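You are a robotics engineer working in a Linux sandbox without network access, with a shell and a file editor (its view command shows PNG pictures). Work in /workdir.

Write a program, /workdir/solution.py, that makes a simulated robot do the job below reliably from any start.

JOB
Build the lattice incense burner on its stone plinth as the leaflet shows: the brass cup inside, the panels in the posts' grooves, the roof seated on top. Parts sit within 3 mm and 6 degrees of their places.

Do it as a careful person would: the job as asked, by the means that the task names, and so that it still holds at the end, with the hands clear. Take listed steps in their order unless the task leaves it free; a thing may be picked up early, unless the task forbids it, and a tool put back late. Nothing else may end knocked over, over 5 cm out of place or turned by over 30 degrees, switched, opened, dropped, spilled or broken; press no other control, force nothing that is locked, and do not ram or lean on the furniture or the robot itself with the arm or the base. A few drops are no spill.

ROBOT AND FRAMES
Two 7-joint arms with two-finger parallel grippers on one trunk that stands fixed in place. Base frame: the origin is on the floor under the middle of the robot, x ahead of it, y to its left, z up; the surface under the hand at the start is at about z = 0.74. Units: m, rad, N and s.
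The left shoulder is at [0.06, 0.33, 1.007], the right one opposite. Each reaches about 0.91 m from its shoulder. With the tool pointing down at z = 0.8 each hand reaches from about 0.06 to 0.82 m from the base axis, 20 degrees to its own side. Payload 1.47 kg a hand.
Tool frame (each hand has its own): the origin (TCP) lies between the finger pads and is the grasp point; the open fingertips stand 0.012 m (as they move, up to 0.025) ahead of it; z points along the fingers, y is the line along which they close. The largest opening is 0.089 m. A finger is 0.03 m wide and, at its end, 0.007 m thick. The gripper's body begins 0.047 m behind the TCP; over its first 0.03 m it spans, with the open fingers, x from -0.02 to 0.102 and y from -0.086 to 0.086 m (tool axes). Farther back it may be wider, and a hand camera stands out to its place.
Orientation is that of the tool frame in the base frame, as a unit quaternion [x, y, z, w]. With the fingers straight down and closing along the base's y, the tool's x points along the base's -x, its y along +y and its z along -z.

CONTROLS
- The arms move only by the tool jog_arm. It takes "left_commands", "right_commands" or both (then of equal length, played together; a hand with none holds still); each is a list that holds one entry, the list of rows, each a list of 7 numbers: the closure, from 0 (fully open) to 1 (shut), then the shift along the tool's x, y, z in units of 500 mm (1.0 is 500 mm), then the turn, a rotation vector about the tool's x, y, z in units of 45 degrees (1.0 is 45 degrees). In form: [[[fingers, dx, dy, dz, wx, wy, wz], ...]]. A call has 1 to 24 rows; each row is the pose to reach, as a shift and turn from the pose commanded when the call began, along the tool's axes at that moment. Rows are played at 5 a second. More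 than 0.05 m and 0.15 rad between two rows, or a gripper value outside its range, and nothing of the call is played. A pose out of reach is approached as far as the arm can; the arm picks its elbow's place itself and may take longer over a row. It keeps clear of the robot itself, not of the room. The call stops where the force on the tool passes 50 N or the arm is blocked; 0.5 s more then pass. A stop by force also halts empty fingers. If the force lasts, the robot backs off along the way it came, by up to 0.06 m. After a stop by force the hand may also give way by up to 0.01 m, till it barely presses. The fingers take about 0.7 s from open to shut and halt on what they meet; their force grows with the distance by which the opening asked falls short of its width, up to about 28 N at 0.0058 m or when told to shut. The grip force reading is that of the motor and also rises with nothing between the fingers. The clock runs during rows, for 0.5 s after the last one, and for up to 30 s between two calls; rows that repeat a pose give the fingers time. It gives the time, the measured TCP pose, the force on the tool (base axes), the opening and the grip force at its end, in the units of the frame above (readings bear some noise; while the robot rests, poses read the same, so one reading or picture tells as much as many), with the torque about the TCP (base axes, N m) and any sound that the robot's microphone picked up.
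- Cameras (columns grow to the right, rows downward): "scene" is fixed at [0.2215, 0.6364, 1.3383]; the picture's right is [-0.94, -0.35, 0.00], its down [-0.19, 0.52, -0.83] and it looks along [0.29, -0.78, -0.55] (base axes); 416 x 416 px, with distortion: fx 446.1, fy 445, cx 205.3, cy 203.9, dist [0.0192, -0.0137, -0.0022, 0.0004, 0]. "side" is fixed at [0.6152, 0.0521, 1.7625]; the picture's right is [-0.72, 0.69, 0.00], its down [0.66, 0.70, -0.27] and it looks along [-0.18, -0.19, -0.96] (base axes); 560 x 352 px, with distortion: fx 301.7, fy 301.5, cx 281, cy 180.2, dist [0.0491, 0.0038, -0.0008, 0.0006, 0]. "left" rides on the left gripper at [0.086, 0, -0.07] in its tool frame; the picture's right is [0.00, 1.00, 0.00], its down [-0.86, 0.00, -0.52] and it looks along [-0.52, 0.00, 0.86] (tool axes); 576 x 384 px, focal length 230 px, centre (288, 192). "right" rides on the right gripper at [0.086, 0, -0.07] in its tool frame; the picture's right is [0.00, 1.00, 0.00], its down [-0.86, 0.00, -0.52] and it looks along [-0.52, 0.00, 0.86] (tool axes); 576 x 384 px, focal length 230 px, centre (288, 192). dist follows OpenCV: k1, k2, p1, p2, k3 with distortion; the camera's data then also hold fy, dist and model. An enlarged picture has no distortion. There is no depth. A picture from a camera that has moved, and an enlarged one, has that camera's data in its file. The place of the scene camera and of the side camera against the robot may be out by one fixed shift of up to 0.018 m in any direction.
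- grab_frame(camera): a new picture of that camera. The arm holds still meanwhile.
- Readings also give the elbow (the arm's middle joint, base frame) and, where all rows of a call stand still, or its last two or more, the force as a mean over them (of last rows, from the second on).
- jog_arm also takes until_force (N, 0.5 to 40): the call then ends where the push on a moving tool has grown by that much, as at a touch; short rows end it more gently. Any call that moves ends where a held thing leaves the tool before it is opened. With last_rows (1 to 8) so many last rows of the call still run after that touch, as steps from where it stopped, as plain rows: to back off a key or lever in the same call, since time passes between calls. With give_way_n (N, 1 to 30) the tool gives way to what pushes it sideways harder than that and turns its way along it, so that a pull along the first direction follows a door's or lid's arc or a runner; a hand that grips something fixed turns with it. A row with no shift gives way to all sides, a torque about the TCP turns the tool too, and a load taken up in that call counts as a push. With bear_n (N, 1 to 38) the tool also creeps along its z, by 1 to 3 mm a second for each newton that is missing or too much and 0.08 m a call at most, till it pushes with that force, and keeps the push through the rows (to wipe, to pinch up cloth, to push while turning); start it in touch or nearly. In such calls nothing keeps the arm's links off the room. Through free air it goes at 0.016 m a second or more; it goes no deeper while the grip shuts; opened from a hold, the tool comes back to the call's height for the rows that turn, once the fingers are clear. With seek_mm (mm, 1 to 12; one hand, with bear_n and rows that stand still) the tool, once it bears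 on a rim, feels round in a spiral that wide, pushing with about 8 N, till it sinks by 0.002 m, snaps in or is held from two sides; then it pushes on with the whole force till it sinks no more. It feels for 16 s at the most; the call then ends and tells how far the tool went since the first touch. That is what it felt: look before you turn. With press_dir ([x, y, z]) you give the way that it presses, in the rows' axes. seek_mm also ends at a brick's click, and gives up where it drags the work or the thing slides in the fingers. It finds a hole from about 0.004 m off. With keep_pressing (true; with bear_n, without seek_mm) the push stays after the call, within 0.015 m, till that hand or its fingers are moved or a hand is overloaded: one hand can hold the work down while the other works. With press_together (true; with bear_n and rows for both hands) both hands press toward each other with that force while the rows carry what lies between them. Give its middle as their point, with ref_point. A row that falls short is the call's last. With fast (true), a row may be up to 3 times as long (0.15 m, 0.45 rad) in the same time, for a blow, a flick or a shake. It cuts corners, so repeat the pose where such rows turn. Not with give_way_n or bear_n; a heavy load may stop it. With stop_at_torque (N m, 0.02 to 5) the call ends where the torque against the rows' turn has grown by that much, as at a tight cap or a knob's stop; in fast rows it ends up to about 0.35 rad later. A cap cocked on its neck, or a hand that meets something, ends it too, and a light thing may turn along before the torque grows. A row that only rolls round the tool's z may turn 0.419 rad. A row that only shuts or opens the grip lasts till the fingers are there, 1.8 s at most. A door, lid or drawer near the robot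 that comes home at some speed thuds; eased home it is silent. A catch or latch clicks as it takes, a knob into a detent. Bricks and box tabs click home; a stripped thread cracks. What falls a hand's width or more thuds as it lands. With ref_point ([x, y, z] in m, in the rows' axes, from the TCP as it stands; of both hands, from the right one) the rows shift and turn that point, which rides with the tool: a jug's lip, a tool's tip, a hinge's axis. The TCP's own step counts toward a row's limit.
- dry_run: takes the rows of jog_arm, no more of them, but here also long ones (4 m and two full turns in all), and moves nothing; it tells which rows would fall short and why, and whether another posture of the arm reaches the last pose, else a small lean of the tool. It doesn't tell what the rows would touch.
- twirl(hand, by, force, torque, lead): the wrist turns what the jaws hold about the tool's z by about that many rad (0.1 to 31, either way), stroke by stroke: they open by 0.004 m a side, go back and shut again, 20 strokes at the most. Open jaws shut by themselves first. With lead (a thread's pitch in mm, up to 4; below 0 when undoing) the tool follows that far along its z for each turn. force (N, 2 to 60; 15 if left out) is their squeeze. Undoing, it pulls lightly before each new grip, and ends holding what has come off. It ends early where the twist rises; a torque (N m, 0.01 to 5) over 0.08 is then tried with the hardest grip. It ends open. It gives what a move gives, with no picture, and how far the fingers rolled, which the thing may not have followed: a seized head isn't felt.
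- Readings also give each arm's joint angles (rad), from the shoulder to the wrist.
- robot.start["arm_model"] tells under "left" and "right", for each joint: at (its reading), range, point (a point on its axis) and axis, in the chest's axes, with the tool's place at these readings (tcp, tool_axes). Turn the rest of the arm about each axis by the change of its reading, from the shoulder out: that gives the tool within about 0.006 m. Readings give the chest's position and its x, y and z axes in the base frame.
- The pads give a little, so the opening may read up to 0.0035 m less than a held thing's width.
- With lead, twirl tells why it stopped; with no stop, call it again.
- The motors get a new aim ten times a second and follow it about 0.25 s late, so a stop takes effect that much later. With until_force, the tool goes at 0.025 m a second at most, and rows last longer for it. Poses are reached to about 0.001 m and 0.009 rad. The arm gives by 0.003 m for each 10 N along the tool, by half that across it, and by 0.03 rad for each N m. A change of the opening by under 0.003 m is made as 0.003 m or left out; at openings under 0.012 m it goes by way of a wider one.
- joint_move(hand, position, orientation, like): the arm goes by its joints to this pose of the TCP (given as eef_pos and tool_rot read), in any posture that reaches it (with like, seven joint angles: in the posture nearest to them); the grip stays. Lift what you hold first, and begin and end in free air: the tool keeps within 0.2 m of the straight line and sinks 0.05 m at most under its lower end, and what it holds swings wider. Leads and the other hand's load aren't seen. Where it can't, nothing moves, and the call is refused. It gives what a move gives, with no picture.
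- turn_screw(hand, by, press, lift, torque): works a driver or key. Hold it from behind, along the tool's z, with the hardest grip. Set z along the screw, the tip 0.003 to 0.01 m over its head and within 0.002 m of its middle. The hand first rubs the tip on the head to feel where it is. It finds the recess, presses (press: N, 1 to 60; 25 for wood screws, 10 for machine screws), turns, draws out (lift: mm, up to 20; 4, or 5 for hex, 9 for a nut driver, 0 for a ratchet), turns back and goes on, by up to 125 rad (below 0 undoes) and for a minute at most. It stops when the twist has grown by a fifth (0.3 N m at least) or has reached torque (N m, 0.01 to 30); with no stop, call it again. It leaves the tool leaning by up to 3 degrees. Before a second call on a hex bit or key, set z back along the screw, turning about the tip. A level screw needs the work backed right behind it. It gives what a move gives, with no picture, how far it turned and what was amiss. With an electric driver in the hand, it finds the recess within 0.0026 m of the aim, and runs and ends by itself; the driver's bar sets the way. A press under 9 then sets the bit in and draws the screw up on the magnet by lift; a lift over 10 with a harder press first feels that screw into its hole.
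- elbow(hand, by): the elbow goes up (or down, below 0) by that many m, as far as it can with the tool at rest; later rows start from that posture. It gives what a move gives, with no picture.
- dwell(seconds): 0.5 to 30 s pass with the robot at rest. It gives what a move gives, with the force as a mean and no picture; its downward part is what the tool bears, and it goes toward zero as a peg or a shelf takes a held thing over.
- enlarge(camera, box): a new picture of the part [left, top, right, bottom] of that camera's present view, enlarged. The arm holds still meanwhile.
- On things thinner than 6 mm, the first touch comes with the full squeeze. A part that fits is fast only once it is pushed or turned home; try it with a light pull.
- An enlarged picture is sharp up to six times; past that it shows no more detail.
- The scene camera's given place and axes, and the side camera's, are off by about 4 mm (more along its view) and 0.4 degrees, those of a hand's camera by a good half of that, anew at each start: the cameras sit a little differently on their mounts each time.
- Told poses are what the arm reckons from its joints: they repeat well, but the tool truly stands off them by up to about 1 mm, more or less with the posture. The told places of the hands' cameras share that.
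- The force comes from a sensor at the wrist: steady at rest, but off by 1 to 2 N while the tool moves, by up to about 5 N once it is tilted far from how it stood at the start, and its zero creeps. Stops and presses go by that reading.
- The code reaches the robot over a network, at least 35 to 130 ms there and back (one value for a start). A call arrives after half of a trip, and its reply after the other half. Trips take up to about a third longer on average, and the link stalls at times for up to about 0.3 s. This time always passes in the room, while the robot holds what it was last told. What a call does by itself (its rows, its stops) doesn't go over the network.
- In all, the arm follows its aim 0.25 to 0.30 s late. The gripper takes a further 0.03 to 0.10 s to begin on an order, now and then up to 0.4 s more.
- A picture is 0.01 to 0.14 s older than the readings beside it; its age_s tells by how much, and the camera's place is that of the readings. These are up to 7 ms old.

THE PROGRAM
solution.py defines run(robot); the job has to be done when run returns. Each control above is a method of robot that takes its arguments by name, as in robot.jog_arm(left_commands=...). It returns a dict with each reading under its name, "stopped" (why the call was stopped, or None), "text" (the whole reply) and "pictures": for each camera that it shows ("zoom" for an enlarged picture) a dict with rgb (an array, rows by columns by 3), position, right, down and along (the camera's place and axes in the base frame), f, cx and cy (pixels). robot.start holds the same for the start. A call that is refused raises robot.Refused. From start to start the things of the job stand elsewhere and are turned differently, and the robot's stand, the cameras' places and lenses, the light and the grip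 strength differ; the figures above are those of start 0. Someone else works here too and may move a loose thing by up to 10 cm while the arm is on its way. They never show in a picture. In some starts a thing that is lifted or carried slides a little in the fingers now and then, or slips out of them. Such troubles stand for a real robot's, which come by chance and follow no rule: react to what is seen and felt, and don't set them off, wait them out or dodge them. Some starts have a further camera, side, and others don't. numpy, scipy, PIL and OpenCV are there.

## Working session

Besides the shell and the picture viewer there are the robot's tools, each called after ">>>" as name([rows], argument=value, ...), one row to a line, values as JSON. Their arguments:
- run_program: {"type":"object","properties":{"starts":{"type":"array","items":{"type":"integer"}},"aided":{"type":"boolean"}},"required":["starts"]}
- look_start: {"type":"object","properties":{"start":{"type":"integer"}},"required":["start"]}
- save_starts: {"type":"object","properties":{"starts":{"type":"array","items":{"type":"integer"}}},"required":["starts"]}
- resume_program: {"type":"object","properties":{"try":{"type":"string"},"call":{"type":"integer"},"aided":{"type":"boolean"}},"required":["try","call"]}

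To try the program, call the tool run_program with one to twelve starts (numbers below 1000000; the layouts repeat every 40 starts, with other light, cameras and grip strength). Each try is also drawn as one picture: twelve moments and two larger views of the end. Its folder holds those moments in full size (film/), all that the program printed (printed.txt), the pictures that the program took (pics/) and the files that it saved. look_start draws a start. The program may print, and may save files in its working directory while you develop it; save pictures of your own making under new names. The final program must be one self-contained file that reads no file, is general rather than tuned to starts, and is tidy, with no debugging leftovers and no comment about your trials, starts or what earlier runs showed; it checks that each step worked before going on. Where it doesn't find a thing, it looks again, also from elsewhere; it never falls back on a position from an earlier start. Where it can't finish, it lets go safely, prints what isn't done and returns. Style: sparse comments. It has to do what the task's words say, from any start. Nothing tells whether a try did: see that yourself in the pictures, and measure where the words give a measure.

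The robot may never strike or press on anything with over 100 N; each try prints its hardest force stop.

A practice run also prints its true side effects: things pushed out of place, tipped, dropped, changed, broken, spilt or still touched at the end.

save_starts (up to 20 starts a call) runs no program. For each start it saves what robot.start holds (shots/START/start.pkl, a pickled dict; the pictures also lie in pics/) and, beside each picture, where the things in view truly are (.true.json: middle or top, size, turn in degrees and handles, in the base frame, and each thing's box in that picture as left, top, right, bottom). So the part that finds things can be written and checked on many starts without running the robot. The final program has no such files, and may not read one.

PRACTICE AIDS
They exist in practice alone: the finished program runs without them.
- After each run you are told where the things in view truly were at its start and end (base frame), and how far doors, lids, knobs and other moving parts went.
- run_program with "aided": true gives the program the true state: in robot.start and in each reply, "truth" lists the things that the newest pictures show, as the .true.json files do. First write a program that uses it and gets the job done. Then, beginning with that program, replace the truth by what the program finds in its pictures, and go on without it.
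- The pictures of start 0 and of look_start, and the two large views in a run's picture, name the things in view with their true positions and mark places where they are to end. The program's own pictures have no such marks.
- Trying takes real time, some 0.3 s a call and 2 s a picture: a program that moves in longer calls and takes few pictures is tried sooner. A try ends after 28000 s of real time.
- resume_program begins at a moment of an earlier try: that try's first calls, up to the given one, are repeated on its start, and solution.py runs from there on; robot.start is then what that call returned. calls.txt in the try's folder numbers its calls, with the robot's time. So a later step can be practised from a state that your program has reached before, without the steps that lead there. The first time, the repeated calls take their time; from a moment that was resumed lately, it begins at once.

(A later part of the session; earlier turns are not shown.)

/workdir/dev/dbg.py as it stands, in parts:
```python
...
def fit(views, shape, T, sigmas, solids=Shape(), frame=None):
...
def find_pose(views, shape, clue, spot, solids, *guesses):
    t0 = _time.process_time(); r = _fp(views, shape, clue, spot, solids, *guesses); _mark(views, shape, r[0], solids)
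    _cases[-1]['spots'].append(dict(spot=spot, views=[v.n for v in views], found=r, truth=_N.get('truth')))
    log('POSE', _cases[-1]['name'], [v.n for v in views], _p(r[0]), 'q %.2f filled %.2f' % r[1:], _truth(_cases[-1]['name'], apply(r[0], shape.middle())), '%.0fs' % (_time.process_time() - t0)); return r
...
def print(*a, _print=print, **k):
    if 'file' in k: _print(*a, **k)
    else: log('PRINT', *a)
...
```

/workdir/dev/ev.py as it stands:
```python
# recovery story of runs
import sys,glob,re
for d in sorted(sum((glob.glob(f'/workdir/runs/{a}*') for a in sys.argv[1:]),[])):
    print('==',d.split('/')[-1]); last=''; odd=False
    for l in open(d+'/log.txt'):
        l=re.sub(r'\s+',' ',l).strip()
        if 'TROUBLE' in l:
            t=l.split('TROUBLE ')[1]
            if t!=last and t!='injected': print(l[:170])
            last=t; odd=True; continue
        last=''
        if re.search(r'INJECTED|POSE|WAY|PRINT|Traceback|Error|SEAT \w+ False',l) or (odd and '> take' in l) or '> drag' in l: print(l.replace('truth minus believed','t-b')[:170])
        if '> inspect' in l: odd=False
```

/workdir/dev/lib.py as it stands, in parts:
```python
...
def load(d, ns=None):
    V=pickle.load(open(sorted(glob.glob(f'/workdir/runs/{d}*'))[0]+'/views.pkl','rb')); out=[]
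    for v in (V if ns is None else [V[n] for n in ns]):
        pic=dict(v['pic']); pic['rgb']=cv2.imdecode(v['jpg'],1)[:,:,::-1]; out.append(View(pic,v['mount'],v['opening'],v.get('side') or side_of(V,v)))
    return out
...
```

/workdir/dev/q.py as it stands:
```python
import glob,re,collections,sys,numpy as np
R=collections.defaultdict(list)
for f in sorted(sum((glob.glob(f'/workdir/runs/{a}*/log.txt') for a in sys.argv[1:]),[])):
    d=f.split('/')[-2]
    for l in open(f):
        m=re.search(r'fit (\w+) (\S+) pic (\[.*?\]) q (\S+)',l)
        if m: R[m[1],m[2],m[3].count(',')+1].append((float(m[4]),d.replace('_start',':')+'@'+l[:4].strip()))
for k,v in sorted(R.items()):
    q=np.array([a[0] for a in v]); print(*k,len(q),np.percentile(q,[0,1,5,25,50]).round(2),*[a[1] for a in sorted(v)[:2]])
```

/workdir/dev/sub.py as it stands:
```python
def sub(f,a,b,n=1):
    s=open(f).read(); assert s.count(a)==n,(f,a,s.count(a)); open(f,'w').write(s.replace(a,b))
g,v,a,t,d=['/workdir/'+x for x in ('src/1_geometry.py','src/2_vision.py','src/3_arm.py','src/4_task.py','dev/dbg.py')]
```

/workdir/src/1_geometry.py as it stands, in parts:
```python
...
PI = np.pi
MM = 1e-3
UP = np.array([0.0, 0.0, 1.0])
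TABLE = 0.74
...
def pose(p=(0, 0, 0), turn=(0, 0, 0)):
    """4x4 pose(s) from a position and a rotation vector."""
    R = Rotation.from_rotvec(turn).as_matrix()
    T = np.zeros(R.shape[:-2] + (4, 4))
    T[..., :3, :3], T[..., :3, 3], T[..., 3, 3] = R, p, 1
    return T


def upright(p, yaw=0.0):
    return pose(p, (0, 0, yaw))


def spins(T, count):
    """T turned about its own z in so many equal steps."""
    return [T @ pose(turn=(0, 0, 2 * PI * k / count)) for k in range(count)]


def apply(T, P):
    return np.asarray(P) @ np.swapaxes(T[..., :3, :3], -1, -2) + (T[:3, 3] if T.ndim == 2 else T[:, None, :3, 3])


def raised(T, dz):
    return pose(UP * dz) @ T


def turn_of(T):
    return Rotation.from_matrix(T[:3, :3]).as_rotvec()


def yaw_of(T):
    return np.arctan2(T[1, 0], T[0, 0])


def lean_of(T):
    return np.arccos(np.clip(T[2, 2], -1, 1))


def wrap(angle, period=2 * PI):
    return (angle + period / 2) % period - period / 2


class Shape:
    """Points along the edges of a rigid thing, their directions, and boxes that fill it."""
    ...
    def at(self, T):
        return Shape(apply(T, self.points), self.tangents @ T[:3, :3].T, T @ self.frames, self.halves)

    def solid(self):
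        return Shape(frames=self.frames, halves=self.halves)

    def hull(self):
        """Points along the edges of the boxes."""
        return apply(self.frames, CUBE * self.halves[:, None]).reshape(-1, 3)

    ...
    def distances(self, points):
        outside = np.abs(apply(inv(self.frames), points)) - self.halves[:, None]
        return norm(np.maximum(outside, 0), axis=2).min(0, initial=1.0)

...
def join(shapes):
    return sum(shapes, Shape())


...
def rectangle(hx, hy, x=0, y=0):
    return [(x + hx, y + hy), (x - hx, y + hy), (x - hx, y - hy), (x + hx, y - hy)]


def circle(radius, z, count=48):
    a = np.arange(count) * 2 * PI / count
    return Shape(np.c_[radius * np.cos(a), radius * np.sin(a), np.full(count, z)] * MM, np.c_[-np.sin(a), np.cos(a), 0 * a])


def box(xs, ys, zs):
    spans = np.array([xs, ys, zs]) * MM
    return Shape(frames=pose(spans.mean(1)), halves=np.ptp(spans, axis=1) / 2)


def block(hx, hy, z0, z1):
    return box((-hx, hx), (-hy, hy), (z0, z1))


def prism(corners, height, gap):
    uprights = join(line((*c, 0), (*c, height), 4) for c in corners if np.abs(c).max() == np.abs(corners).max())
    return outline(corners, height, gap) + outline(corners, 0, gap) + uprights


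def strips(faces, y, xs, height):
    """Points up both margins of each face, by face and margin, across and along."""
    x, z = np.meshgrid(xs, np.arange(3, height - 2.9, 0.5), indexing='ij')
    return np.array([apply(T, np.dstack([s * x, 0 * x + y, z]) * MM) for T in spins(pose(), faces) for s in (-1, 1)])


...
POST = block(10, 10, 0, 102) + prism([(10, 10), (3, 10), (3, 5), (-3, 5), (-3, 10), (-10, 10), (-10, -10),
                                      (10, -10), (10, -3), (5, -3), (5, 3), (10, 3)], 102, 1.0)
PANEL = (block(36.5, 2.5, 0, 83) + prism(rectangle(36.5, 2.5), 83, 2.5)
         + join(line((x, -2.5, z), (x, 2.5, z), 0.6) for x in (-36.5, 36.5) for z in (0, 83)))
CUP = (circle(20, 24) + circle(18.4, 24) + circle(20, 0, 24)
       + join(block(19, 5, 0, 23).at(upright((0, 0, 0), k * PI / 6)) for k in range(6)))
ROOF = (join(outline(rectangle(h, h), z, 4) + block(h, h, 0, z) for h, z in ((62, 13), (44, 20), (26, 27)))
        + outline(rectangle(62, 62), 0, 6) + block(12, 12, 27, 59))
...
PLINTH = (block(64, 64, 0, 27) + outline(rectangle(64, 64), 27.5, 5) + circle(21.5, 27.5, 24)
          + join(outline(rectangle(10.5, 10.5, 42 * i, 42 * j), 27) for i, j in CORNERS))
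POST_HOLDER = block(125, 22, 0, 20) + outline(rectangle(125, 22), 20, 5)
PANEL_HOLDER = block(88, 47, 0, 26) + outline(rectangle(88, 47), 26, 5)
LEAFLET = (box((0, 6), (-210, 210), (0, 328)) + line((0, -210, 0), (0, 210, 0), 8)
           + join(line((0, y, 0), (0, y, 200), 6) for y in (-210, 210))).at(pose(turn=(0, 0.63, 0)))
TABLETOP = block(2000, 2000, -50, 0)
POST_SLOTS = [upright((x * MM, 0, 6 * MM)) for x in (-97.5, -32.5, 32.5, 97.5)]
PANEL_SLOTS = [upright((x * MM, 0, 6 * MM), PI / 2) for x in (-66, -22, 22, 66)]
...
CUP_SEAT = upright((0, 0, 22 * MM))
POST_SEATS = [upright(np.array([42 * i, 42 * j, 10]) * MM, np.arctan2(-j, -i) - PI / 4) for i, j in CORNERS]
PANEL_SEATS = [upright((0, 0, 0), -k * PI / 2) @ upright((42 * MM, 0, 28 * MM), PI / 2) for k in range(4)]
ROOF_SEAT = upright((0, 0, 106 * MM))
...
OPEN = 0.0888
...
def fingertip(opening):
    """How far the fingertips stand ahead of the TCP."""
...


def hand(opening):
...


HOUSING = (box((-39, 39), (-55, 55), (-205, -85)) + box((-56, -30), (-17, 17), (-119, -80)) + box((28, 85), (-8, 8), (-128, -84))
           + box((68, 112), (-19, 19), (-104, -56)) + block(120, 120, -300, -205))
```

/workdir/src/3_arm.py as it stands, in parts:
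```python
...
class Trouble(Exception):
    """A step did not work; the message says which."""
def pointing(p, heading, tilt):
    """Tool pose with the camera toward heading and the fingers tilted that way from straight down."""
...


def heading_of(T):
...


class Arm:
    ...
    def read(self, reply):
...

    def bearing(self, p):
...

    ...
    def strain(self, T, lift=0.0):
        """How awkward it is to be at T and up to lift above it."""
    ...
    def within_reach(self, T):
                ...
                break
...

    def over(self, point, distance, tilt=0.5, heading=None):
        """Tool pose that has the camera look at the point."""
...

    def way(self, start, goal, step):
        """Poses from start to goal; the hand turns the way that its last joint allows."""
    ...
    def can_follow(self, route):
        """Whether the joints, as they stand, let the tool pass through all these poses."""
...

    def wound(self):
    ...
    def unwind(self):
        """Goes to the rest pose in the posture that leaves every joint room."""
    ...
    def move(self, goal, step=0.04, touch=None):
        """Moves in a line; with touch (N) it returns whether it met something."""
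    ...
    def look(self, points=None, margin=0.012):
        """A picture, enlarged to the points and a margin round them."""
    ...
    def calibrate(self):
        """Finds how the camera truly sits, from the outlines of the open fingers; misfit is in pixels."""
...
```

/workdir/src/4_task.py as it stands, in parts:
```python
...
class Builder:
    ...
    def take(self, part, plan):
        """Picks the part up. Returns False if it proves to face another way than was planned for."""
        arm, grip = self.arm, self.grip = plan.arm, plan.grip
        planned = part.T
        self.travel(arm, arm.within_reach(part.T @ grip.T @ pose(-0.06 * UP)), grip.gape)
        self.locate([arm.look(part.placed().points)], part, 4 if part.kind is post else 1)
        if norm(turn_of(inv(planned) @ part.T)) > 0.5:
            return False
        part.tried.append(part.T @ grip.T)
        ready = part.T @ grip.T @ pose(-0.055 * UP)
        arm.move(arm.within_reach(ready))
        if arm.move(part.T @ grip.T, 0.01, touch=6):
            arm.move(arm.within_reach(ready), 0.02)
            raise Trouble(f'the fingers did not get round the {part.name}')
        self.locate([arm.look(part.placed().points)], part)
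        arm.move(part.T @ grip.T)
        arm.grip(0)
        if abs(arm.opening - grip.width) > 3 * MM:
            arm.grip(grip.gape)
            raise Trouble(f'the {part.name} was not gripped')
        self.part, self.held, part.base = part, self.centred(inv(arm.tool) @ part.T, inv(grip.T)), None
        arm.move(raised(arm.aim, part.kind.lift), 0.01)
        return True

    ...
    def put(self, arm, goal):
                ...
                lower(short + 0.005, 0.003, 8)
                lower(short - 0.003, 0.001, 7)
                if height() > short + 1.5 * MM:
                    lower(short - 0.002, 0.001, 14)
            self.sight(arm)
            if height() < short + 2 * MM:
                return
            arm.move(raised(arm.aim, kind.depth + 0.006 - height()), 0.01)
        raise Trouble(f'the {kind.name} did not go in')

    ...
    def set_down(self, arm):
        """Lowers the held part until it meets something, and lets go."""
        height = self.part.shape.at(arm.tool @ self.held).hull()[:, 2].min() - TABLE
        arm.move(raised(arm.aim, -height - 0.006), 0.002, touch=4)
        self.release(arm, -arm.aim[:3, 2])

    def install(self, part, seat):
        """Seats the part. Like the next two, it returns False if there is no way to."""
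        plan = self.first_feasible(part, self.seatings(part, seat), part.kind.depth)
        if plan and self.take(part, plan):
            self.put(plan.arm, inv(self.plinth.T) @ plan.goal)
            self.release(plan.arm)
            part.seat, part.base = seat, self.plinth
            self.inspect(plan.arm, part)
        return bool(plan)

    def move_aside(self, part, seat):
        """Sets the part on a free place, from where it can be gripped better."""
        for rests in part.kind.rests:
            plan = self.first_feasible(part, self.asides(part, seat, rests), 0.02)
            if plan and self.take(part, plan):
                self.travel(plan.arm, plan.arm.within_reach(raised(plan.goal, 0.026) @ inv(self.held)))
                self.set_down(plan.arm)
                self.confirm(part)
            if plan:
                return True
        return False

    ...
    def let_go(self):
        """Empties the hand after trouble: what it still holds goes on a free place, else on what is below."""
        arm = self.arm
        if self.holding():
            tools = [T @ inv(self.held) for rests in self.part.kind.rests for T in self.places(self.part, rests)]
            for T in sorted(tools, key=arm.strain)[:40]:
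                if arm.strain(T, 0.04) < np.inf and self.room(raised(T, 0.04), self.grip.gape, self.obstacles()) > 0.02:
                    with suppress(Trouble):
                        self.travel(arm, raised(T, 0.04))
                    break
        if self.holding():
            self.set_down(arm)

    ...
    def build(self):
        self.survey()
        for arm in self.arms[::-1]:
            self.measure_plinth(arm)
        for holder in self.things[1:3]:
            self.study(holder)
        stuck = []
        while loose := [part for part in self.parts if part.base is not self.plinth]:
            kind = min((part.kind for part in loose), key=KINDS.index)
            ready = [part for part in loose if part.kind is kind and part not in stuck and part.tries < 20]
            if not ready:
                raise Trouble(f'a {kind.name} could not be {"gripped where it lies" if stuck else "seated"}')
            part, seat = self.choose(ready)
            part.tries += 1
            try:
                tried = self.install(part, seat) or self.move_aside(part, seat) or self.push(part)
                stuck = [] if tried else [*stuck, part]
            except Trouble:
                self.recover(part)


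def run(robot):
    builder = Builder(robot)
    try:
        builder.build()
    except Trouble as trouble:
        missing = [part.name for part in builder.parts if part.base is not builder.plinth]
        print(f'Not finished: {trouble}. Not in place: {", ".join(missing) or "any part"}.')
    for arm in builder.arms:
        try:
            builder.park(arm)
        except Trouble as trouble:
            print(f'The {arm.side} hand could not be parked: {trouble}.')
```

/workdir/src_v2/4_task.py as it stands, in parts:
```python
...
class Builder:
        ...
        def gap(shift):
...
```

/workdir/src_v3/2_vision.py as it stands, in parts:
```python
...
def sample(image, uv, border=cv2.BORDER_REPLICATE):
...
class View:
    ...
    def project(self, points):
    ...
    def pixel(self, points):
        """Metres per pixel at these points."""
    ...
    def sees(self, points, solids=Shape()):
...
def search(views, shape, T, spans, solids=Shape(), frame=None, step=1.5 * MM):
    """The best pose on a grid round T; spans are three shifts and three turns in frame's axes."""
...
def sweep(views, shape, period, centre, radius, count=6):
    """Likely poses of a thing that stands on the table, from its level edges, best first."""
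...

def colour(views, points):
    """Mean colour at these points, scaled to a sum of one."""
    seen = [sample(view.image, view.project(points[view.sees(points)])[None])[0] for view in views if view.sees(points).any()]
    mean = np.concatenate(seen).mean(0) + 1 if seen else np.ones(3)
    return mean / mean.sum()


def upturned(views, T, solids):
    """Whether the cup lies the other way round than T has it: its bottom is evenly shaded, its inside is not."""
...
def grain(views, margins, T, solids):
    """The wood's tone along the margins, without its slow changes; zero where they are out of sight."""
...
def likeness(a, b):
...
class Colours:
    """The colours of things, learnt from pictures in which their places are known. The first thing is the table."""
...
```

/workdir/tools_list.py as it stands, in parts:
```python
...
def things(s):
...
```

```bash
cd /workdir; python dev/ev.py 030 | cut -c1-190; grep -c "JOINT_MOVE" runs/030*/log.txt;  grep -h "cpu" runs/030*/log.txt; python dev/q.py 028 030 2>&1 | tail -30
```

```text
== 030_start10
58 INJECTED MOVE plinth 43 mm (581.1 -27.6 739.8|14.6 0.0)
77 ! TROUBLE the plinth is not where it was
120 POSE cup [34, 35, 36, 37, 38] (375.4 -12.8 739.3|68.6 0.9) q 0.91 filled 0.94 t-b [-0.18 -0.18 1.17] yaw 28 tilt 0 3s
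124 > take left cup (375.2 -12.8 740.0|2.5 0.0) tilt 0.10 slope -0.00 twist -0.18 stretch 0.366 cost 0.0 -> (540.0 -39.6 762.6|30.1 0.0) tilt 0.10
195 INJECTED MOVE post holder 77 mm (538.6 153.6 740.0|102.2 0.0)
204 ! TROUBLE the post is not where it was
240 POSE post [79, 80, 81, 82, 83] (602.1 103.5 744.8|-178.9 0.2) q 0.74 filled 0.48 t-b [-0.01 0.74 1.19] yaw -178 tilt 0 5s
240 WAY post [0.9 0.09] (602.1 103.5 744.8|-178.9 0.2) t-b [-0.01 0.74 1.19] yaw -178 tilt 0
245 > take left post (602.0 103.3 744.8|-178.9 0.0) tilt 0.10 slope -0.00 twist 0.42 stretch 0.494 cost 0.0 -> (582.0 -81.5 750.4|90.0 0.0) tilt 0.10
329 ! TROUBLE the left arm stopped in row 2 (left hand): the held thing left the tool; the commanded pose is now the measured one
366 POSE post [125, 126, 127, 128, 129] (599.4 168.1 744.5|-88.3 0.2) q 0.72 filled 0.47 t-b [0.45 0.03 1.48] yaw -88 tilt 0 5s
366 WAY post [0.97 0.21] (599.4 168.1 744.5|-88.3 0.2) t-b [0.45 0.03 1.48] yaw -88 tilt 0
371 > take left post (599.5 168.0 744.5|-88.3 0.0) tilt 0.17 slope -0.00 twist 0.32 stretch 0.453 cost 0.0 -> (497.7 2.3 749.7|-89.9 0.0) tilt 0.17
449 INJECTED MOVE panel holder 53 mm (572.5 -344.2 740.0|108.0 0.0)
453 ! TROUBLE the panel is not where it was
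488 POSE panel [170, 171, 172, 173, 174] (590.9 -232.5 745.3|8.4 0.5) q 0.84 filled 0.55 t-b [ 0.17 -0.12 0.24] yaw 8 tilt 0 4s
488 WAY panel [0.95 0.71 0.31 0.47] (590.9 -232.5 745.3|-171.6 0.5) t-b [ 0.17 -0.12 0.24] yaw 8 tilt 0
491 > take right panel (590.8 -232.9 745.3|-171.6 0.0) tilt 0.10 slope -0.00 twist -0.03 stretch 0.442 cost 0.1 -> (539.9 -81.6 768.2|-180.0 0.0) tilt 0.10
== 030_start13
58 INJECTED MOVE plinth 57 mm (715.6 110.3 739.4|20.0 0.0)
77 ! TROUBLE the plinth is not where it was
121 POSE cup [34, 35, 36, 37, 38] (546.8 223.0 738.8|-93.7 1.3) q 0.85 filled 0.89 t-b [ 0.48 -0.98 1.75] yaw 9 tilt 0 3s
124 > take left cup (546.5 223.0 740.0|10.8 0.0) tilt 0.10 slope -0.00 twist -0.12 stretch 0.398 cost 0.0 -> (690.1 161.4 762.3|0.3 0.0) tilt 0.10
195 INJECTED MOVE post holder 95 mm (837.2 418.2 740.0|80.8 0.0)
199 ! TROUBLE the post is not where it was
236 POSE post [79, 80, 81, 82, 83] (749.7 310.9 745.5|-176.5 0.7) q 0.69 filled 0.52 t-b [ 1.04 -2.32 0.55] yaw -176 tilt 0 5s
236 WAY post [ 0.33 -0.01] (749.7 310.9 745.5|-176.5 0.7) t-b [ 1.04 -2.32 0.55] yaw -176 tilt 0
239 > take left post (750.0 310.3 745.5|-176.5 0.0) tilt 0.10 slope -0.00 twist 0.09 stretch 0.594 cost 0.0 -> (731.7 119.2 750.3|90.3 0.0) tilt 0.10
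386 INJECTED MOVE panel holder 55 mm (569.5 -33.7 740.0|83.3 0.0)
391 ! TROUBLE the panel is not where it was
426 POSE panel [156, 157, 158, 159, 160] (614.4 -40.0 745.3|-18.4 0.1) q 0.85 filled 0.56 t-b [ 0.57 -1.04 0.17] yaw -19 tilt 0 4s
426 WAY panel [ 0.91 0.4 0.4 -0.01] (614.4 -40.0 745.3|161.6 0.1) t-b [ 0.57 -1.04 0.17] yaw -19 tilt 0
430 > take left panel (614.4 -40.0 745.3|161.6 0.0) tilt 0.10 slope 0.00 twist 0.27 stretch 0.569 cost 0.1 -> (647.6 161.4 767.5|90.3 0.0) tilt 0.10
== 030_start21
58 INJECTED MOVE plinth 21 mm (631.0 -8.7 740.0|22.2 0.0)
76 ! TROUBLE the plinth is not where it was
119 POSE cup [34, 35, 36, 37, 38] (521.2 -208.8 739.3|40.6 1.0) q 0.90 filled 0.93 t-b [-0.02 -0.06 1.2 ] yaw 175 tilt 0 3s
124 > take right cup (521.0 -208.9 740.0|41.9 0.0) tilt 0.10 slope -0.00 twist -0.05 stretch 0.376 cost 0.0 -> (639.8 10.4 762.0|60.0 0.0) tilt 0.10
198 INJECTED MOVE post holder 23 mm (735.2 245.8 740.0|97.5 0.0)
202 ! TROUBLE the post is not where it was
238 POSE post [79, 80, 81, 82, 83] (711.7 266.0 745.5|7.2 0.2) q 0.72 filled 0.57 t-b [-0.47 0.05 0.52] yaw 8 tilt 0 5s
238 WAY post [ 0.93 -0.13] (711.7 266.0 745.5|7.2 0.2) t-b [-0.47 0.05 0.52] yaw 8 tilt 0
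242 > take left post (711.5 266.0 745.5|7.2 0.0) tilt 0.10 slope -0.00 twist -1.35 stretch 0.579 cost 0.0 -> (681.8 -31.9 749.7|89.9 0.0) tilt 0.10
393 INJECTED MOVE panel holder 50 mm (717.4 -144.4 740.0|85.5 0.0)
469 ! TROUBLE the panel is not where it was
504 POSE panel [188, 189, 190, 191, 192] (699.5 -213.8 745.1|-0.9 0.5) q 0.79 filled 0.58 t-b [-0.38 0.48 0.4 ] yaw -1 tilt 0 4s
504 WAY panel [ 0.12 0.04 -0.16 -0.44] (699.5 -213.8 745.1|-0.9 0.5) t-b [-0.38 0.48 0.4 ] yaw -1 tilt 0
509 > take right panel (699.4 -213.5 745.1|-0.9 0.0) tilt 0.10 slope 0.00 twist -0.20 stretch 0.552 cost 0.0 -> (639.3 52.8 765.7|-0.1 0.0) tilt 0.10
runs/030_start10/log.txt:12
runs/030_start13/log.txt:8
runs/030_start21/log.txt:9
 643 cpu 114
 585 cpu 95
 590 cpu 94
check_seat CUP 1 1 [0.85 0.85 0.85 0.85 0.85] 028:50@570
check_seat CUP 2 80 [0.8  0.81 0.82 0.84 0.85] 028:48@866 030:13@544
check_seat PANEL 1 2 [0.9 0.9 0.9 0.9 0.9] 028:50@570 028:50@570
check_seat PANEL 2 96 [0.66 0.67 0.71 0.78 0.82] 030:10@562 030:10@449
check_seat POST 1 4 [0.63 0.63 0.64 0.7  0.73] 028:50@570 028:50@570
check_seat POST 2 229 [0.51 0.53 0.59 0.71 0.75] 030:21@428 030:21@464
check_seat ROOF 2 14 [0.55 0.55 0.56 0.69 0.71] 028:50@860 028:50@860
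fit_burner ? 1 321 [0.06 0.51 0.66 0.72 0.76] 030:10@77 030:21@76
fit_burner ? 2 242 [0.   0.   0.   0.78 0.84] 028:48@1142 028:48@1149
follow ? 6 141 [-0.1  -0.05  0.08  0.64  0.72] 030:13@411 030:10@473
inspect PLINTH 1 79 [0.   0.   0.   0.78 0.88] 028:48@1163 028:50@859
locate CUP 1 35 [0.06 0.31 0.81 0.87 0.9 ] 028:50@62 028:48@117
locate PANEL 1 87 [0.1  0.13 0.57 0.85 0.89] 030:13@391 030:21@469
locate PANEL 5 36 [0.51 0.51 0.53 0.72 0.81] 028:56@58 028:56@58
locate POST 1 335 [-0.02  0.02  0.35  0.55  0.73] 030:13@199 030:13@199
locate POST 5 144 [0.28 0.3  0.32 0.44 0.54] 030:13@42 030:13@42
locate ROOF 1 26 [0.61 0.61 0.62 0.72 0.74] 028:55@817 028:48@1100
measure_held CUP 2 54 [0.66 0.69 0.72 0.73 0.75] 028:50@122 028:50@122
measure_held PANEL 2 168 [0.23 0.25 0.54 0.69 0.74] 030:10@443 028:57@689
measure_held POST 2 214 [0.39 0.43 0.66 0.72 0.75] 028:48@534 028:48@534
measure_held ROOF 2 42 [0.58 0.58 0.61 0.65 0.68] 028:55@829 030:13@561
measure_plinth ? 1 62 [0.62 0.63 0.64 0.76 0.92] 028:50@822 028:48@1089
```

```bash
cd /workdir; ls pics | head; ls runs | head -12; python - <<'EOF'
exec(open('/workdir/dev/lib.py').read())
V=load('030_start10',list(range(0,12)))
# rectify the leaflet from the survey views
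dd=glob.glob('/workdir/runs/030_start10')[0]
c=pickle.load(open(dd+'/cases.pkl','rb'))[0]; T=dict(c['first'])['leaflet']@pose(turn=(0,.63,0))
ys,zs=np.meshgrid(np.linspace(.215,-.215,1200),np.linspace(.335,-.005,950)); P=apply(T,np.dstack([0*ys,ys,zs]).reshape(-1,3))
V=load('030_start10')
best=sorted(V,key=lambda v:-v.sees(P[::997]).mean()/v.pixel(P[::997])**.3)[:1]
for v in best:
    cv2.imwrite('/tmp/m.png',sample(v.image,v.project(P).reshape(950,1200,2))[:,:,::-1])
EOF
```

```text
m.png
m2.png
003_start0
004_start0
005_start0
006_start0
007_start0
008_start0
009_start0
009_start1
009_start13
009_start16
009_start21
009_start26[ WARN:0@2.799] global loadsave.cpp:1063 imwrite_ Unsupported depth image for selected encoder is fallbacked to CV_8U.
```

View /tmp/m.png

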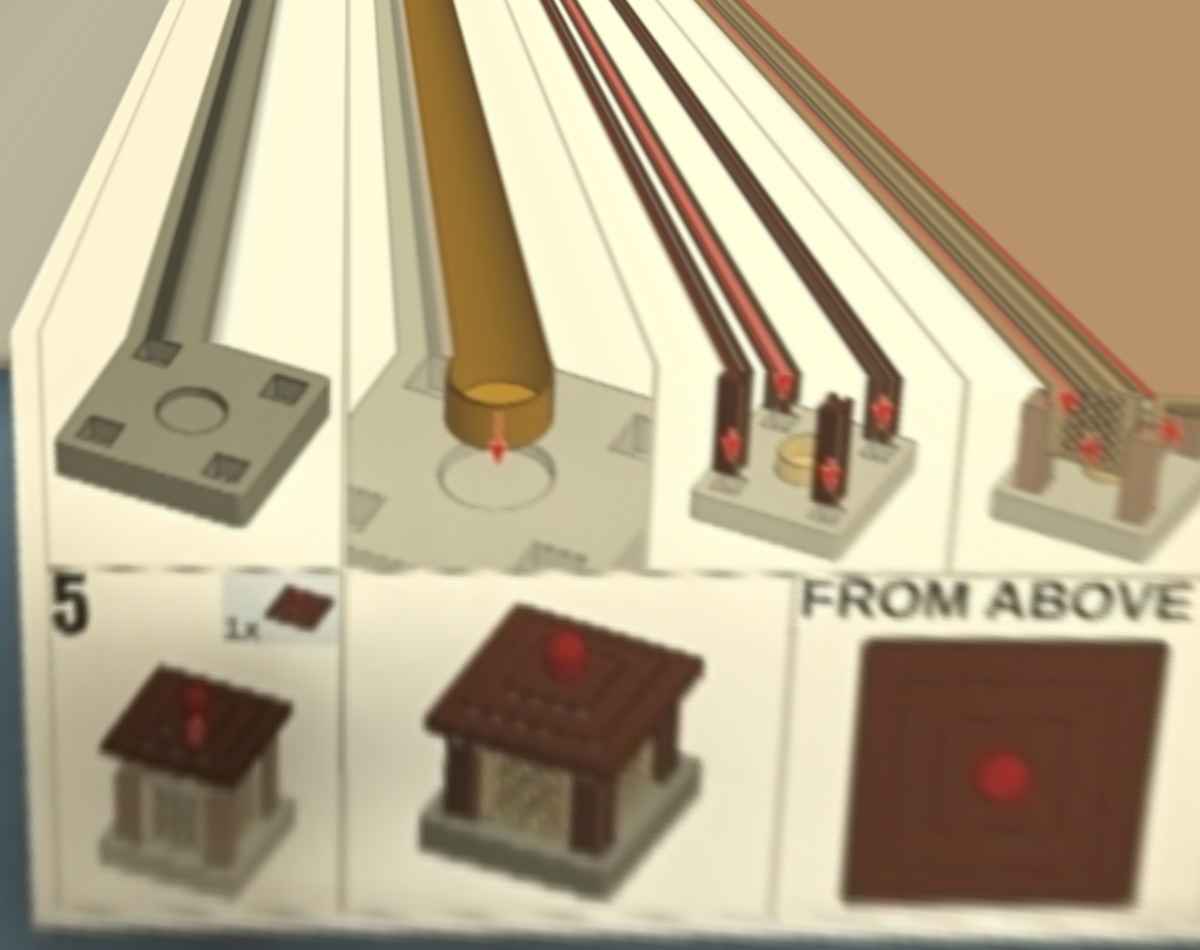

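```bash
cd /workdir; rm -rf src_v3; cp -r src src_v3; cp dev/dbg.py dev/dbg_v3.py; rm src/4_task.py
cat > src/4_parts.py <<'EOF'


# ---------------------------------------------------------------- the parts

# The tool's pose on the part, the part's width there, the opening on the way in, how much speaks
# against this grip, and how far short of its seat the part has to be let go.
Grip = namedtuple('Grip', 'T width gape cost short')
Plan = namedtuple('Plan', 'arm grip goal')


def grips(sides, width, gape, spots, cost=0.0, short=0, frame=pose()):
    """Grips from so many sides; a spot is the tool's tilt and its fingertips' x and z in the frame. Lengths in mm."""
    back = pose(-fingertip(width * MM) * UP)
    tools = [frame @ pointing((x * MM, 0, z * MM), 0, tilt) @ back for tilt, x, z in spots]
    return [Grip(side @ T, width * MM, gape * MM, cost, short * MM) for side in spins(pose(), sides) for T in tools]


def from_above(z):
    tilts = (-0.45, -0.3, -0.15, 0, *np.arange(0.1, 0.85, 0.07))
    return [(t, 24 * np.sin(t), z + 17 * abs(np.sin(t))) for t in tilts]


def slantwise(x, *zs):
    """Spots for a part that lies flat: the pads' lowest corner reaches x past its middle plane."""
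    return [(s * t, s * (x - 15.5 * abs(np.cos(t))), z - 15.5 * np.sin(t))
            for s in (-1, 1) for t in (*np.arange(0.5, 1.25, 0.1), PI / 2) for z in zs]


def all_round(*zs):
    return [(t, 6 * np.sin(t), z - 6 * np.cos(t)) for t in np.arange(-3, 3.2, 0.2) for z in zs]


def grounded(shape, T):
    return raised(T, TABLE - shape.at(T).hull()[:, 2].min())


class Kind:
    """A kind of part.

    It fits its seats in so many turns and has the same outline after each of its flips. It must rise by lift to
    come free, is set in by depth, and is felt to catch at the force touch. Its spare grips serve only to bring it
    to one of its rests on the table.
    """

    def __init__(self, name, shape, seats, turns, lift, depth, touch, grips, spare, rests, faces=4, flips=(),
                 margins=None):
        self.name, self.shape, self.seats, self.turns = name, shape, seats, turns
        self.lift, self.depth, self.touch = lift * MM, depth * MM, touch
        self.grips, self.margins, self.round, self.middle = grips, margins, shape is CUP, shape.middle()
        self.flips = [pose(self.middle, turn) @ pose(-self.middle) for turn in [(0, 0, 0), *flips]]
        self.spare = [grip._replace(T=flip @ grip.T) for flip in self.flips for grip in (*grips, *spare)]
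        self.rests = [[grounded(shape, T @ pose(-self.middle))
                       for T in spins(pose(turn=turn), faces if any(turn) else 1)] for turn in rests]


STANDING, FLAT = (0, 0, 0), (PI / 2, 0, 0)
ACROSS = pose(turn=UP * PI / 2)
LENGTHWISE = pose(41.5 * MM * UP, FLAT) @ pose(turn=(0, PI / 2, 0))
PANEL_GRIPS = (
    grips(2, 5, 22, from_above(38)) + grips(2, 5, 22, from_above(46), 0.1)
    + [grip for x, short in ((0, 0), (-21, 35), (21, 35)) for grip in
       grips(2, 5, 16, [(t, x + 6 * np.sin(t), 64) for t in np.arange(-0.7, 1.15, 0.15)], 1 + short / 30, short)]
    + [grip for short in (20, 30, 45) for grip in
       grips(2, 73, 88.8, slantwise(1.8, 74), 2 + short / 100, short, ACROSS)])
PANEL_SPARES = (
    grips(2, 5, 16, [(s * t, -s * 18, z) for s in (-1, 1) for t in np.arange(0.5, 1.6, 0.15) for z in (44, 52, 60, 68)], 3)
    + grips(2, 73, 88.8, slantwise(1.8, 62, 50), 3, frame=ACROSS)
    + grips(2, 83, 88.8, slantwise(1.8, 14, 26), 4, frame=LENGTHWISE))
ROOF_SPARES = [
    grip for turn, reach in ((0, 48.5), (PI / 4, 67)) for s in (-1, 1) for grip in
    grips(4, 13, 29, [(0, 0, reach)], 0.5 + turn, 0, upright(6.5 * MM * UP, turn) @ pose(turn=(s * PI / 2, 0, 0)))]
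KINDS = cup, post, panel, roof = (
    Kind('cup', CUP, [CUP_SEAT], turns=12, lift=15, depth=6, touch=6, grips=grips(12, 40, 62, from_above(8)),
         spare=grips(12, 40, 56, all_round(5, 19), 0.5), rests=(STANDING, FLAT)),
    Kind('post', POST, POST_SEATS, turns=1, lift=22, depth=18, touch=6, grips=grips(4, 20, 42, from_above(66)),
         spare=grips(4, 20, 32, slantwise(8, 93, 77, 62), 0.5) + grips(4, 20, 27, slantwise(-2, 93, 77, 62), 1.2),
         rests=(STANDING, FLAT), flips=[np.array([1, 1, 0]) * PI / 2 ** 0.5],
         margins=strips(4, 10, (5.5, 6.5, 7.5), 102)),
    Kind('panel', PANEL, PANEL_SEATS, turns=2, lift=28, depth=84, touch=3, grips=PANEL_GRIPS, spare=PANEL_SPARES,
         rests=(FLAT, STANDING, (0, PI / 2, 0)), faces=2, flips=[(PI, 0, 0)],
         margins=strips(2, 2.5, (27, 29, 31, 33), 83)),
    Kind('roof', ROOF, [ROOF_SEAT], turns=4, lift=15, depth=6, touch=6, grips=grips(8, 24, 52, from_above(30)),
         spare=ROOF_SPARES, rests=(STANDING, (0.62, 0, 0))))
RACKS = (('post holder', POST_HOLDER, post, POST_SLOTS, block(10, 10, 0, 102) + prism(rectangle(10, 10), 102, 1.5)),
         ('panel holder', PANEL_HOLDER, panel, PANEL_SLOTS, PANEL))


class Thing:
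    """Something on the table. A part's base is the holder or the plinth that it stands in."""

    def __init__(self, name, shape, T, kind=None, base=None):
        self.name, self.shape, self.T, self.kind, self.base = name, shape, T, kind, base
        self.seat, self.grain = None, None
        self.tries, self.past_grips, self.past_places = 0, [], []

    def placed(self):
        return self.shape.at(self.T)

    def middle(self):
        return apply(self.T, self.shape.middle())

    def settle(self, T):
        """Takes the pose, made level and put on the table where it nearly is so."""
        if self.kind.round:
            T = T @ pose(turn=np.arctan2(T[2, 1], T[2, 0]) * UP)
        middle, axis = apply(T, self.kind.middle), max(np.r_[T[:3, :3].T, -T[:3, :3].T], key=lambda a: a[2])
        if axis[2] > np.cos(0.05):
            T = pose(middle, np.cross(axis, UP)) @ pose(-middle) @ T
        low = grounded(self.shape, T)
        self.T = low if T[2, 3] - low[2, 3] < 3 * MM else T


class Load:
    """A part in an arm's fingers; T is its pose in the tool frame."""

    def __init__(self, arm, part, grip):
        self.arm, self.part, self.grip = arm, part, grip
        # The pads centre and square the part; along them it stays as it stood.
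        stood = inv(arm.tool) @ part.T
        self.T = pose(turn=(0, turn_of(stood @ grip.T)[1], 0)) @ inv(grip.T)
        self.T[:3, 3] = stood[:3, 3] * [1, 0, 1]

    def pose(self):
        return self.arm.tool @ self.T

    def placed(self):
        return self.part.shape.at(self.pose())

    def snug(self):
        return abs(self.arm.opening - self.grip.width) < 3 * MM


class Scene:
    """What stands where, and what a hand holds."""

    def __init__(self):
        self.table = Thing('table', TABLETOP, pose(TABLE * UP))
        self.things, self.parts, self.holders = [], [], []
        self.plinth = self.area = self.load = None

    def known(self, *without):
        return [thing for thing in self.things if thing not in without and not (self.load and thing is self.load.part)]

    def solids(self, *without):
        return join(thing.placed() for thing in self.known(*without)).solid()

    def obstacles(self, *without):
        return self.solids(*without) + TABLETOP.at(raised(self.table.T, -1.5 * MM))

    def members(self, base):
        return [part for part in self.parts if part.base is base]

    def loose(self):
        return [part for part in self.parts if part.base is not self.plinth]

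    def loaded(self, base):
        """The base with the parts that stand in it, in its own frame."""
        return base.shape + join(part.shape.at(inv(base.T) @ part.T) for part in self.members(base))

    def burner(self):
        return self.loaded(self.plinth).at(self.plinth.T)

    def shift(self, base, T):
        for part in self.members(base):
            part.T = T @ inv(base.T) @ part.T
        base.T = T

    def room(self, T, opening, obstacles):
        """Distance from a hand at T, and from what is held, to the obstacles."""
        held = self.load.part.shape.at(self.load.T).solid() if self.load else Shape()
        return (hand(opening) + HOUSING + held).at(T).gap(obstacles)

    def fault(self, part):
        """How far a part is off its seat, as a share of what is allowed."""
        off, middle = inv(self.plinth.T @ part.seat) @ part.T, part.kind.middle
        turn = 0 if part.kind.round else wrap(yaw_of(off), 2 * PI / part.kind.turns)
        return max(norm(apply(off, middle) - middle) / (3 * MM), np.hypot(lean_of(off), turn) / np.radians(6))

    def mouth(self, kind, seat):
        """The seat in the base frame, moved to where the tops of the posts round it stand."""
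        T = self.plinth.T @ seat
        near = [part for part in self.members(self.plinth) if part.kind is post and norm((part.T - T)[:2, 3]) < 0.07]
        if kind not in (panel, roof) or not near:
            return T
        meant = np.array([apply(self.plinth.T @ part.seat, 2 * post.middle)[:2] @ [1, 1j] for part in near])
        tops = np.array([apply(part.T, 2 * post.middle)[:2] @ [1, 1j] for part in near])
        shift, turn = (tops - meant).mean(), np.angle(((tops - tops.mean()) * (meant - meant.mean()).conj()).sum())
        return pose((shift.real, shift.imag, 0)) @ T @ upright((0, 0, 0), turn)

    def free_places(self, part, rests):
        """Poses for the part on the emptiest patches of the table within the kit's bounds."""
        axes = [np.arange(low + 0.03, high - 0.03, 0.01) for low, high in zip(*self.area)]
        xy, chosen = np.stack(np.meshgrid(*axes), -1).reshape(-1, 2), []
        free = self.solids().distances(np.c_[xy, np.full(len(xy), TABLE + 0.01)])
        while len(chosen) < 8 and free.max() > norm(part.shape.at(rests[0]).hull()[:, :2], axis=1).max() + 0.015:
            chosen.append(xy[free.argmax()])
            free[norm(xy - chosen[-1], axis=1) < 0.08] = 0
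        return [T @ rest for p in chosen for T in spins(pose((*p, 0)), 12) for rest in rests]
EOF
cat > src/5_motion.py <<'EOF'


# ---------------------------------------------------------------- moving about

def apart(one, other):
    """Whether two hands at these poses are well clear of each other."""
    return min(norm(apply(one, -a * UP) - apply(other, -b * UP)) for a in (0, 0.25) for b in (0, 0.25)) > 0.2


class Motion:
    """Moves the two arms clear of the things and of each other."""

    def __init__(self, robot, scene):
        self.arms, self.scene = [Arm(robot, 'left'), Arm(robot, 'right')], scene

    def other(self, arm):
        return self.arms[arm is self.arms[0]]

    def nearest(self, point):
        return min(self.arms, key=lambda arm: norm(point - arm.shoulder))

    def lookout(self, arm):
        """From where this hand watches the burner, slantwise to both of its sides."""
        heading = arm.sign * np.radians(115)
        return pointing(apply(upright(self.scene.plinth.T[:3, 3], heading), (0.31, 0, 0.26)), heading, -0.5)

    def watching(self, arm):
        return self.scene.plinth is not None and norm(arm.aim - self.lookout(arm)) < 0.03

    def make_room(self, arm, goal):
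        """Sends the other arm to rest, unless it watches from where it is not in the way."""
        other = self.other(arm)
        if self.watching(other) and arm.sign * (goal - self.scene.plinth.T)[1, 3] > -0.06 and apart(other.aim, goal):
            return
        if norm(other.aim - other.rest) > 0.05:
            self.go(other, other.rest)

    def travel(self, arm, goal, opening=None):
        self.make_room(arm, goal)
        self.go(arm, goal, opening)

    def go(self, arm, goal, opening=None):
        """Goes to the goal over whatever is in the way."""
        room, obstacles, start = self.scene.room, self.scene.obstacles(), arm.aim
        width = arm.opening if opening is None else opening
        wide, step = (0.027, 0.03) if self.scene.load else (0.02, 0.04)
        at_goal = room(goal, width, obstacles)
        tight = min(wide, 0.9 * room(start, arm.opening, obstacles), 0.9 * at_goal)
        for z in np.arange(min(start[2, 3], goal[2, 3], 1.1), 1.12, 0.01):
            route = [start, *(arm.within_reach(raised(T, max(0, z - T[2, 3]))) for T in (start, goal)), goal]
            if all(room(T, width, obstacles) > (tight if min(norm(T - start), norm(T - goal)) < 0.02 else wide)
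                   for T in arm.way(route[1], route[2], 0.015)):
                break
        for a, b in zip(route, route[1:]):
            if norm(b - a) > 1e-4 and arm.move(b, step, touch=8 if b is goal and at_goal < 0.025 else None):
                arm.move(a)
                raise Trouble(f'the {arm.side} hand met something')
            if opening is not None:
                arm.grip(opening)

    def park(self, arm):
        """Lifts an empty hand well clear and takes it to its rest, in the roomy posture."""
        high = raised(arm.aim, max(0, 1.0 - arm.aim[2, 3]))
        try:
            arm.move(arm.within_reach(high))
            self.go(arm, arm.rest, OPEN)
        except Trouble:
            if arm.tool[2, 3] < 0.95:
                arm.move(arm.within_reach(pointing(high[:3, 3], heading_of(high), 0.2)), touch=8)
            if arm.tool[2, 3] < 0.95:
                raise
        arm.unwind()

    def able(self, arm, route):
        """Whether the arm's joints allow the route, if need be after a change of its posture."""
        if not arm.unwound and (arm.wound() or not arm.can_follow(route)):
            self.park(arm)
        return not arm.unwound or arm.can_follow(route)
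EOF
cat > src/6_eyes.py <<'EOF'


# ---------------------------------------------------------------- looking

class Eyes:
    """Takes pictures with the hands' cameras and keeps the scene up to date from them."""

    def __init__(self, scene, motion):
        self.scene, self.motion = scene, motion
        self.stations, self.at_first = [], None

    def overview(self, stations):
        views = []
        for arm, T in stations:
            if arm.misfit > 0.8:
                self.motion.travel(arm, pointing(T[:3, 3], 0, 0.8), OPEN)
                arm.calibrate()
            self.motion.travel(arm, T, OPEN)
            views.append(arm.look())
        return views

    def ring(self, points, margin):
        """Close pictures of the points from all the sides that the nearer hand can get to."""
        spot = (np.min(points, axis=0) + np.max(points, axis=0)) / 2
        arm, views = self.motion.nearest(spot), []
        for turn, tilt in ((-2.3, -0.1), (-0.8, -0.1), (0, 0.5), (0.8, -0.1), (2.3, -0.1)):
            T = arm.over(spot, 0.32, tilt, arm.bearing(spot) + turn)
            self.motion.make_room(arm, T)
            if self.scene.room(T, OPEN, self.scene.obstacles()) > 0.02 and self.motion.able(arm, [T]):
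                with suppress(Trouble):
                    self.motion.travel(arm, T, OPEN)
                    views.append(arm.look(points, margin))
        return views

    def survey(self):
        """Finds the whole kit, from more places if the first pictures do not show it."""
        scene, views = self.scene, []
        for x, ys in ((0.60, (0.44, 0.25, 0.06)), (0.46, (0.58, 0.35, 0.12))):
            stations = [(arm, pointing((x, y * arm.sign, 1.06), 0, 0.42)) for arm in self.motion.arms for y in ys]
            self.stations += stations
            views += self.overview(stations)
            plinth, match = find_standing(views, PLINTH, PI / 2, (0.55, 0), 0.42)
            if match < 0.45:
                continue
            centre = plinth[:3, 3]
            free = [self.find_free(views, kind, centre) for kind in (cup, roof)]
            racks = [find_standing(views, holder + join(shape.at(slot) for slot in slots), PI, centre, 0.48)
                     for _, holder, _, slots, shape in RACKS]
            if all(T is not None for T in free) and min(match for _, match in racks) > 0.3:
                break
        else:
            raise Trouble('the kit was not found')
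        scene.plinth = Thing('plinth', PLINTH, upright(centre, wrap(yaw_of(plinth), PI / 2)))
        scene.parts = [Thing(kind.name, kind.shape, T, kind) for kind, T in zip((cup, roof), free)]
        for (name, holder, kind, slots, _), (T, _) in zip(RACKS, racks):
            scene.holders.append(Thing(name, holder, T))
            scene.parts += [Thing(kind.name, kind.shape, T @ slot, kind, scene.holders[-1]) for slot in slots]
        scene.things = [scene.plinth, *scene.holders, *scene.parts]
        kit = scene.solids()
        scene.area = kit.hull()[:, :2].min(0), kit.hull()[:, :2].max(0)
        T = search(views, LEAFLET, pose(centre + [0.18, 0, 0]), (0.1, 0.25, 0, 0, 0, 0.2), kit, step=8 * MM)
        scene.things.append(Thing('leaflet', LEAFLET, search(views, LEAFLET, T, (0.008, 0.012, 0, 0, 0, 0.03), kit)))
        self.at_first = views, [Thing(t.name, t.shape, t.T, t.kind) for t in (scene.table, *scene.things)]

    @staticmethod
    def find_free(views, kind, centre):
        """The cup or the roof, standing on the table; the brass and the red knob tell them from other things."""
        def coloured(T):
            red, green, blue = colour(views, apply(T, circle(*((16, 22) if kind is cup else (5, 50)), 12).points))
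            return min(red, green) > 1.25 * blue if kind is cup else red > 1.8 * green

        T, match = find_standing(views, kind.shape, 0.01 if kind.round else PI / 2, centre, 0.54, coloured)
        return T if match > 0.45 else None

    def locate(self, views, part, turns=1):
        """Measures a part that is about where it was last seen, in the best of so many turns."""
        solids, frame, fits = self.scene.solids(part), pose(part.middle()), []
        turn = 0.08 * (not part.kind.round or lean_of(part.T) > 0.3)
        for T in spins(part.T, turns):
            T = search(views, part.shape, T, (6 * MM, 6 * MM, 0, 0, 0, turn), solids, frame, MM)
            fits.append(fit(views, part.shape, T, (3 * MM, 3 * MM, 0.2 * MM, 0.004, 0.004, turn), solids, frame))
        T, match = max(fits, key=lambda found: found[1] + 0.04 * (found is fits[0]))
        if match < 0.4:
            raise Trouble(f'the {part.name} is not where it was')
        part.T = T

    def study(self, holder):
        """Reads how each part stands in the holder, and the grain by which to tell its top should it fall."""
        parts = self.scene.members(holder)
        views = self.ring(join(part.placed() for part in parts).points, 0.012)
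        for part in parts:
            with suppress(Trouble):
                self.locate(views, part, 4 if part.kind is post else 1)
                part.grain = grain(views, part.kind.margins, part.T, self.scene.solids())

    # ---- the burner and what is brought to it

    def measure_plinth(self, arm):
        scene, plinth = self.scene, self.scene.plinth
        burner, solids = scene.loaded(plinth), scene.solids(plinth, *scene.members(plinth))
        for tilt, distance in ((0.5, 0.26), (0.7, 0.3), (0.35, 0.3)):
            self.motion.travel(arm, arm.over(apply(plinth.T, 2 * burner.middle()), distance, tilt), OPEN)
            views = [arm.look(scene.burner().points)]
            T = search(views, burner, plinth.T, (6 * MM, 6 * MM, 0, 0, 0, 0.04), solids)
            T, match = fit(views, burner, T, (3 * MM, 3 * MM, 3 * MM, 0, 0, 0.05), solids)
            if match > 0.45:
                scene.shift(plinth, T)
                return

    def fit_burner(self, views, span=0.0):
        scene, burner = self.scene, self.scene.loaded(self.scene.plinth)
        solids = scene.load.placed().solid() if scene.load else Shape()
        T = search(views, burner, scene.plinth.T, (span, span, span, 0, 0, 0), solids)
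        T, match = fit(views, burner, T, (2 * MM, 2 * MM, 0.5 * MM + span / 2, 0, 0, 0.005), solids)
        return T if match > 0.5 else None

    def side_views(self, arm, *subjects):
        """Pictures by the other hand, with its camera's place corrected so that the burner fits them."""
        other = self.motion.other(arm)
        if not self.motion.watching(other):
            lookout = self.motion.lookout(other)
            if not apart(lookout, arm.aim) or not other.can_follow([lookout]):
                return []
            self.motion.go(other, lookout, OPEN)
        views = [other.look(points) for points in (self.scene.burner().points, *subjects)]
        for view in views:
            view.hand += (hand(arm.opening) + HOUSING).at(arm.tool)
        T = self.fit_burner(views[:1], 3 * MM)
        if T is None:
            return []
        for view in views:
            view.camera = self.scene.plinth.T @ inv(T) @ view.camera
        return views

    def measure_load(self, views):
        """Measures the part in the fingers, in case it has slid."""
        load, tool = self.scene.load, views[0].tool
        part, frame, solids = load.part, upright(tool[:3, 3], heading_of(tool)), self.scene.solids()
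        roll, spin = {cup: (0.01, 0), roof: (0.01, 0.1)}.get(part.kind, (0.02 if load.grip.short else 0.004,) * 2)
        sigmas = (2 * MM, 0.4 * MM, 2 * MM, roll, 0.03, spin)
        T, match = fit(views, part.shape, tool @ load.T, sigmas, solids, frame)
        slid = search(views, part.shape, raised(T, -0.012), (0.012, 0, 0.024, 0, 0.3, 0), solids, frame, 2 * MM)
        slid, better = fit(views, part.shape, slid, sigmas, solids, frame)
        if better > match + 0.08:
            T, match = slid, better
        if match < 0.3 or not load.snug():
            raise Trouble(f'the {part.name} is no longer held well')
        load.T = inv(tool) @ T

    def sight(self):
        """Measures the burner and the held part against each other."""
        scene, arm, held = self.scene, self.scene.load.arm, self.scene.load.placed().points
        views = [arm.look(held), arm.look(scene.burner().points, 0.005)]
        T = self.fit_burner(views)
        if T is not None:
            scene.shift(scene.plinth, T)
        from_side = self.side_views(arm, held)
        if T is None and not from_side:
            raise Trouble('the plinth is not where it was')
        self.measure_load(views[:1] + from_side[1:])

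    def sits_well(self, views, part, rise):
        """Measures a part in its seat or up to rise above it."""
        solids, seat = self.scene.solids(part), self.scene.plinth.T @ part.seat
        play, lean = {cup: (1.5 * MM, 0.02), post: (0.3 * MM, 0.015),
                      panel: (0.5 * MM, 0.015), roof: (2 * MM, 0.03)}[part.kind]
        sigmas = (play, play, 0.4 * MM, lean, lean, 0 if part.kind.round else 0.03)
        part.T, match = fit(views, part.shape, seat, sigmas, solids)
        if rise:
            high = search(views, part.shape, raised(seat, rise / 2), (play, play, rise / 2, 0, 0, 0), solids, step=MM)
            high, better = fit(views, part.shape, high, sigmas, solids)
            if better > match + 0.08:
                part.T, match = high, better
        return match > 0.35 and self.scene.fault(part) < 0.9

    def inspect(self, arm, newest, rise):
        """Looks at the burner, twice if in doubt; a part that sits badly counts as loose again."""
        scene, plinth = self.scene, self.scene.plinth
        doubted = [newest] if newest.kind is roof else scene.members(plinth)
        for tilt in (0.5, 0.7):
            self.motion.travel(arm, arm.over(apply(plinth.T, 0.1 * UP), 0.24, tilt), OPEN)
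            views = [arm.look(scene.burner().points)]
            T, _ = fit(views, PLINTH, plinth.T, (2 * MM, 2 * MM, MM, 0, 0, 0.01), scene.solids(plinth))
            scene.shift(plinth, T)
            views += self.side_views(arm)
            doubted = [part for part in doubted if not self.sits_well(views, part, rise * (part is newest))]
            if not doubted:
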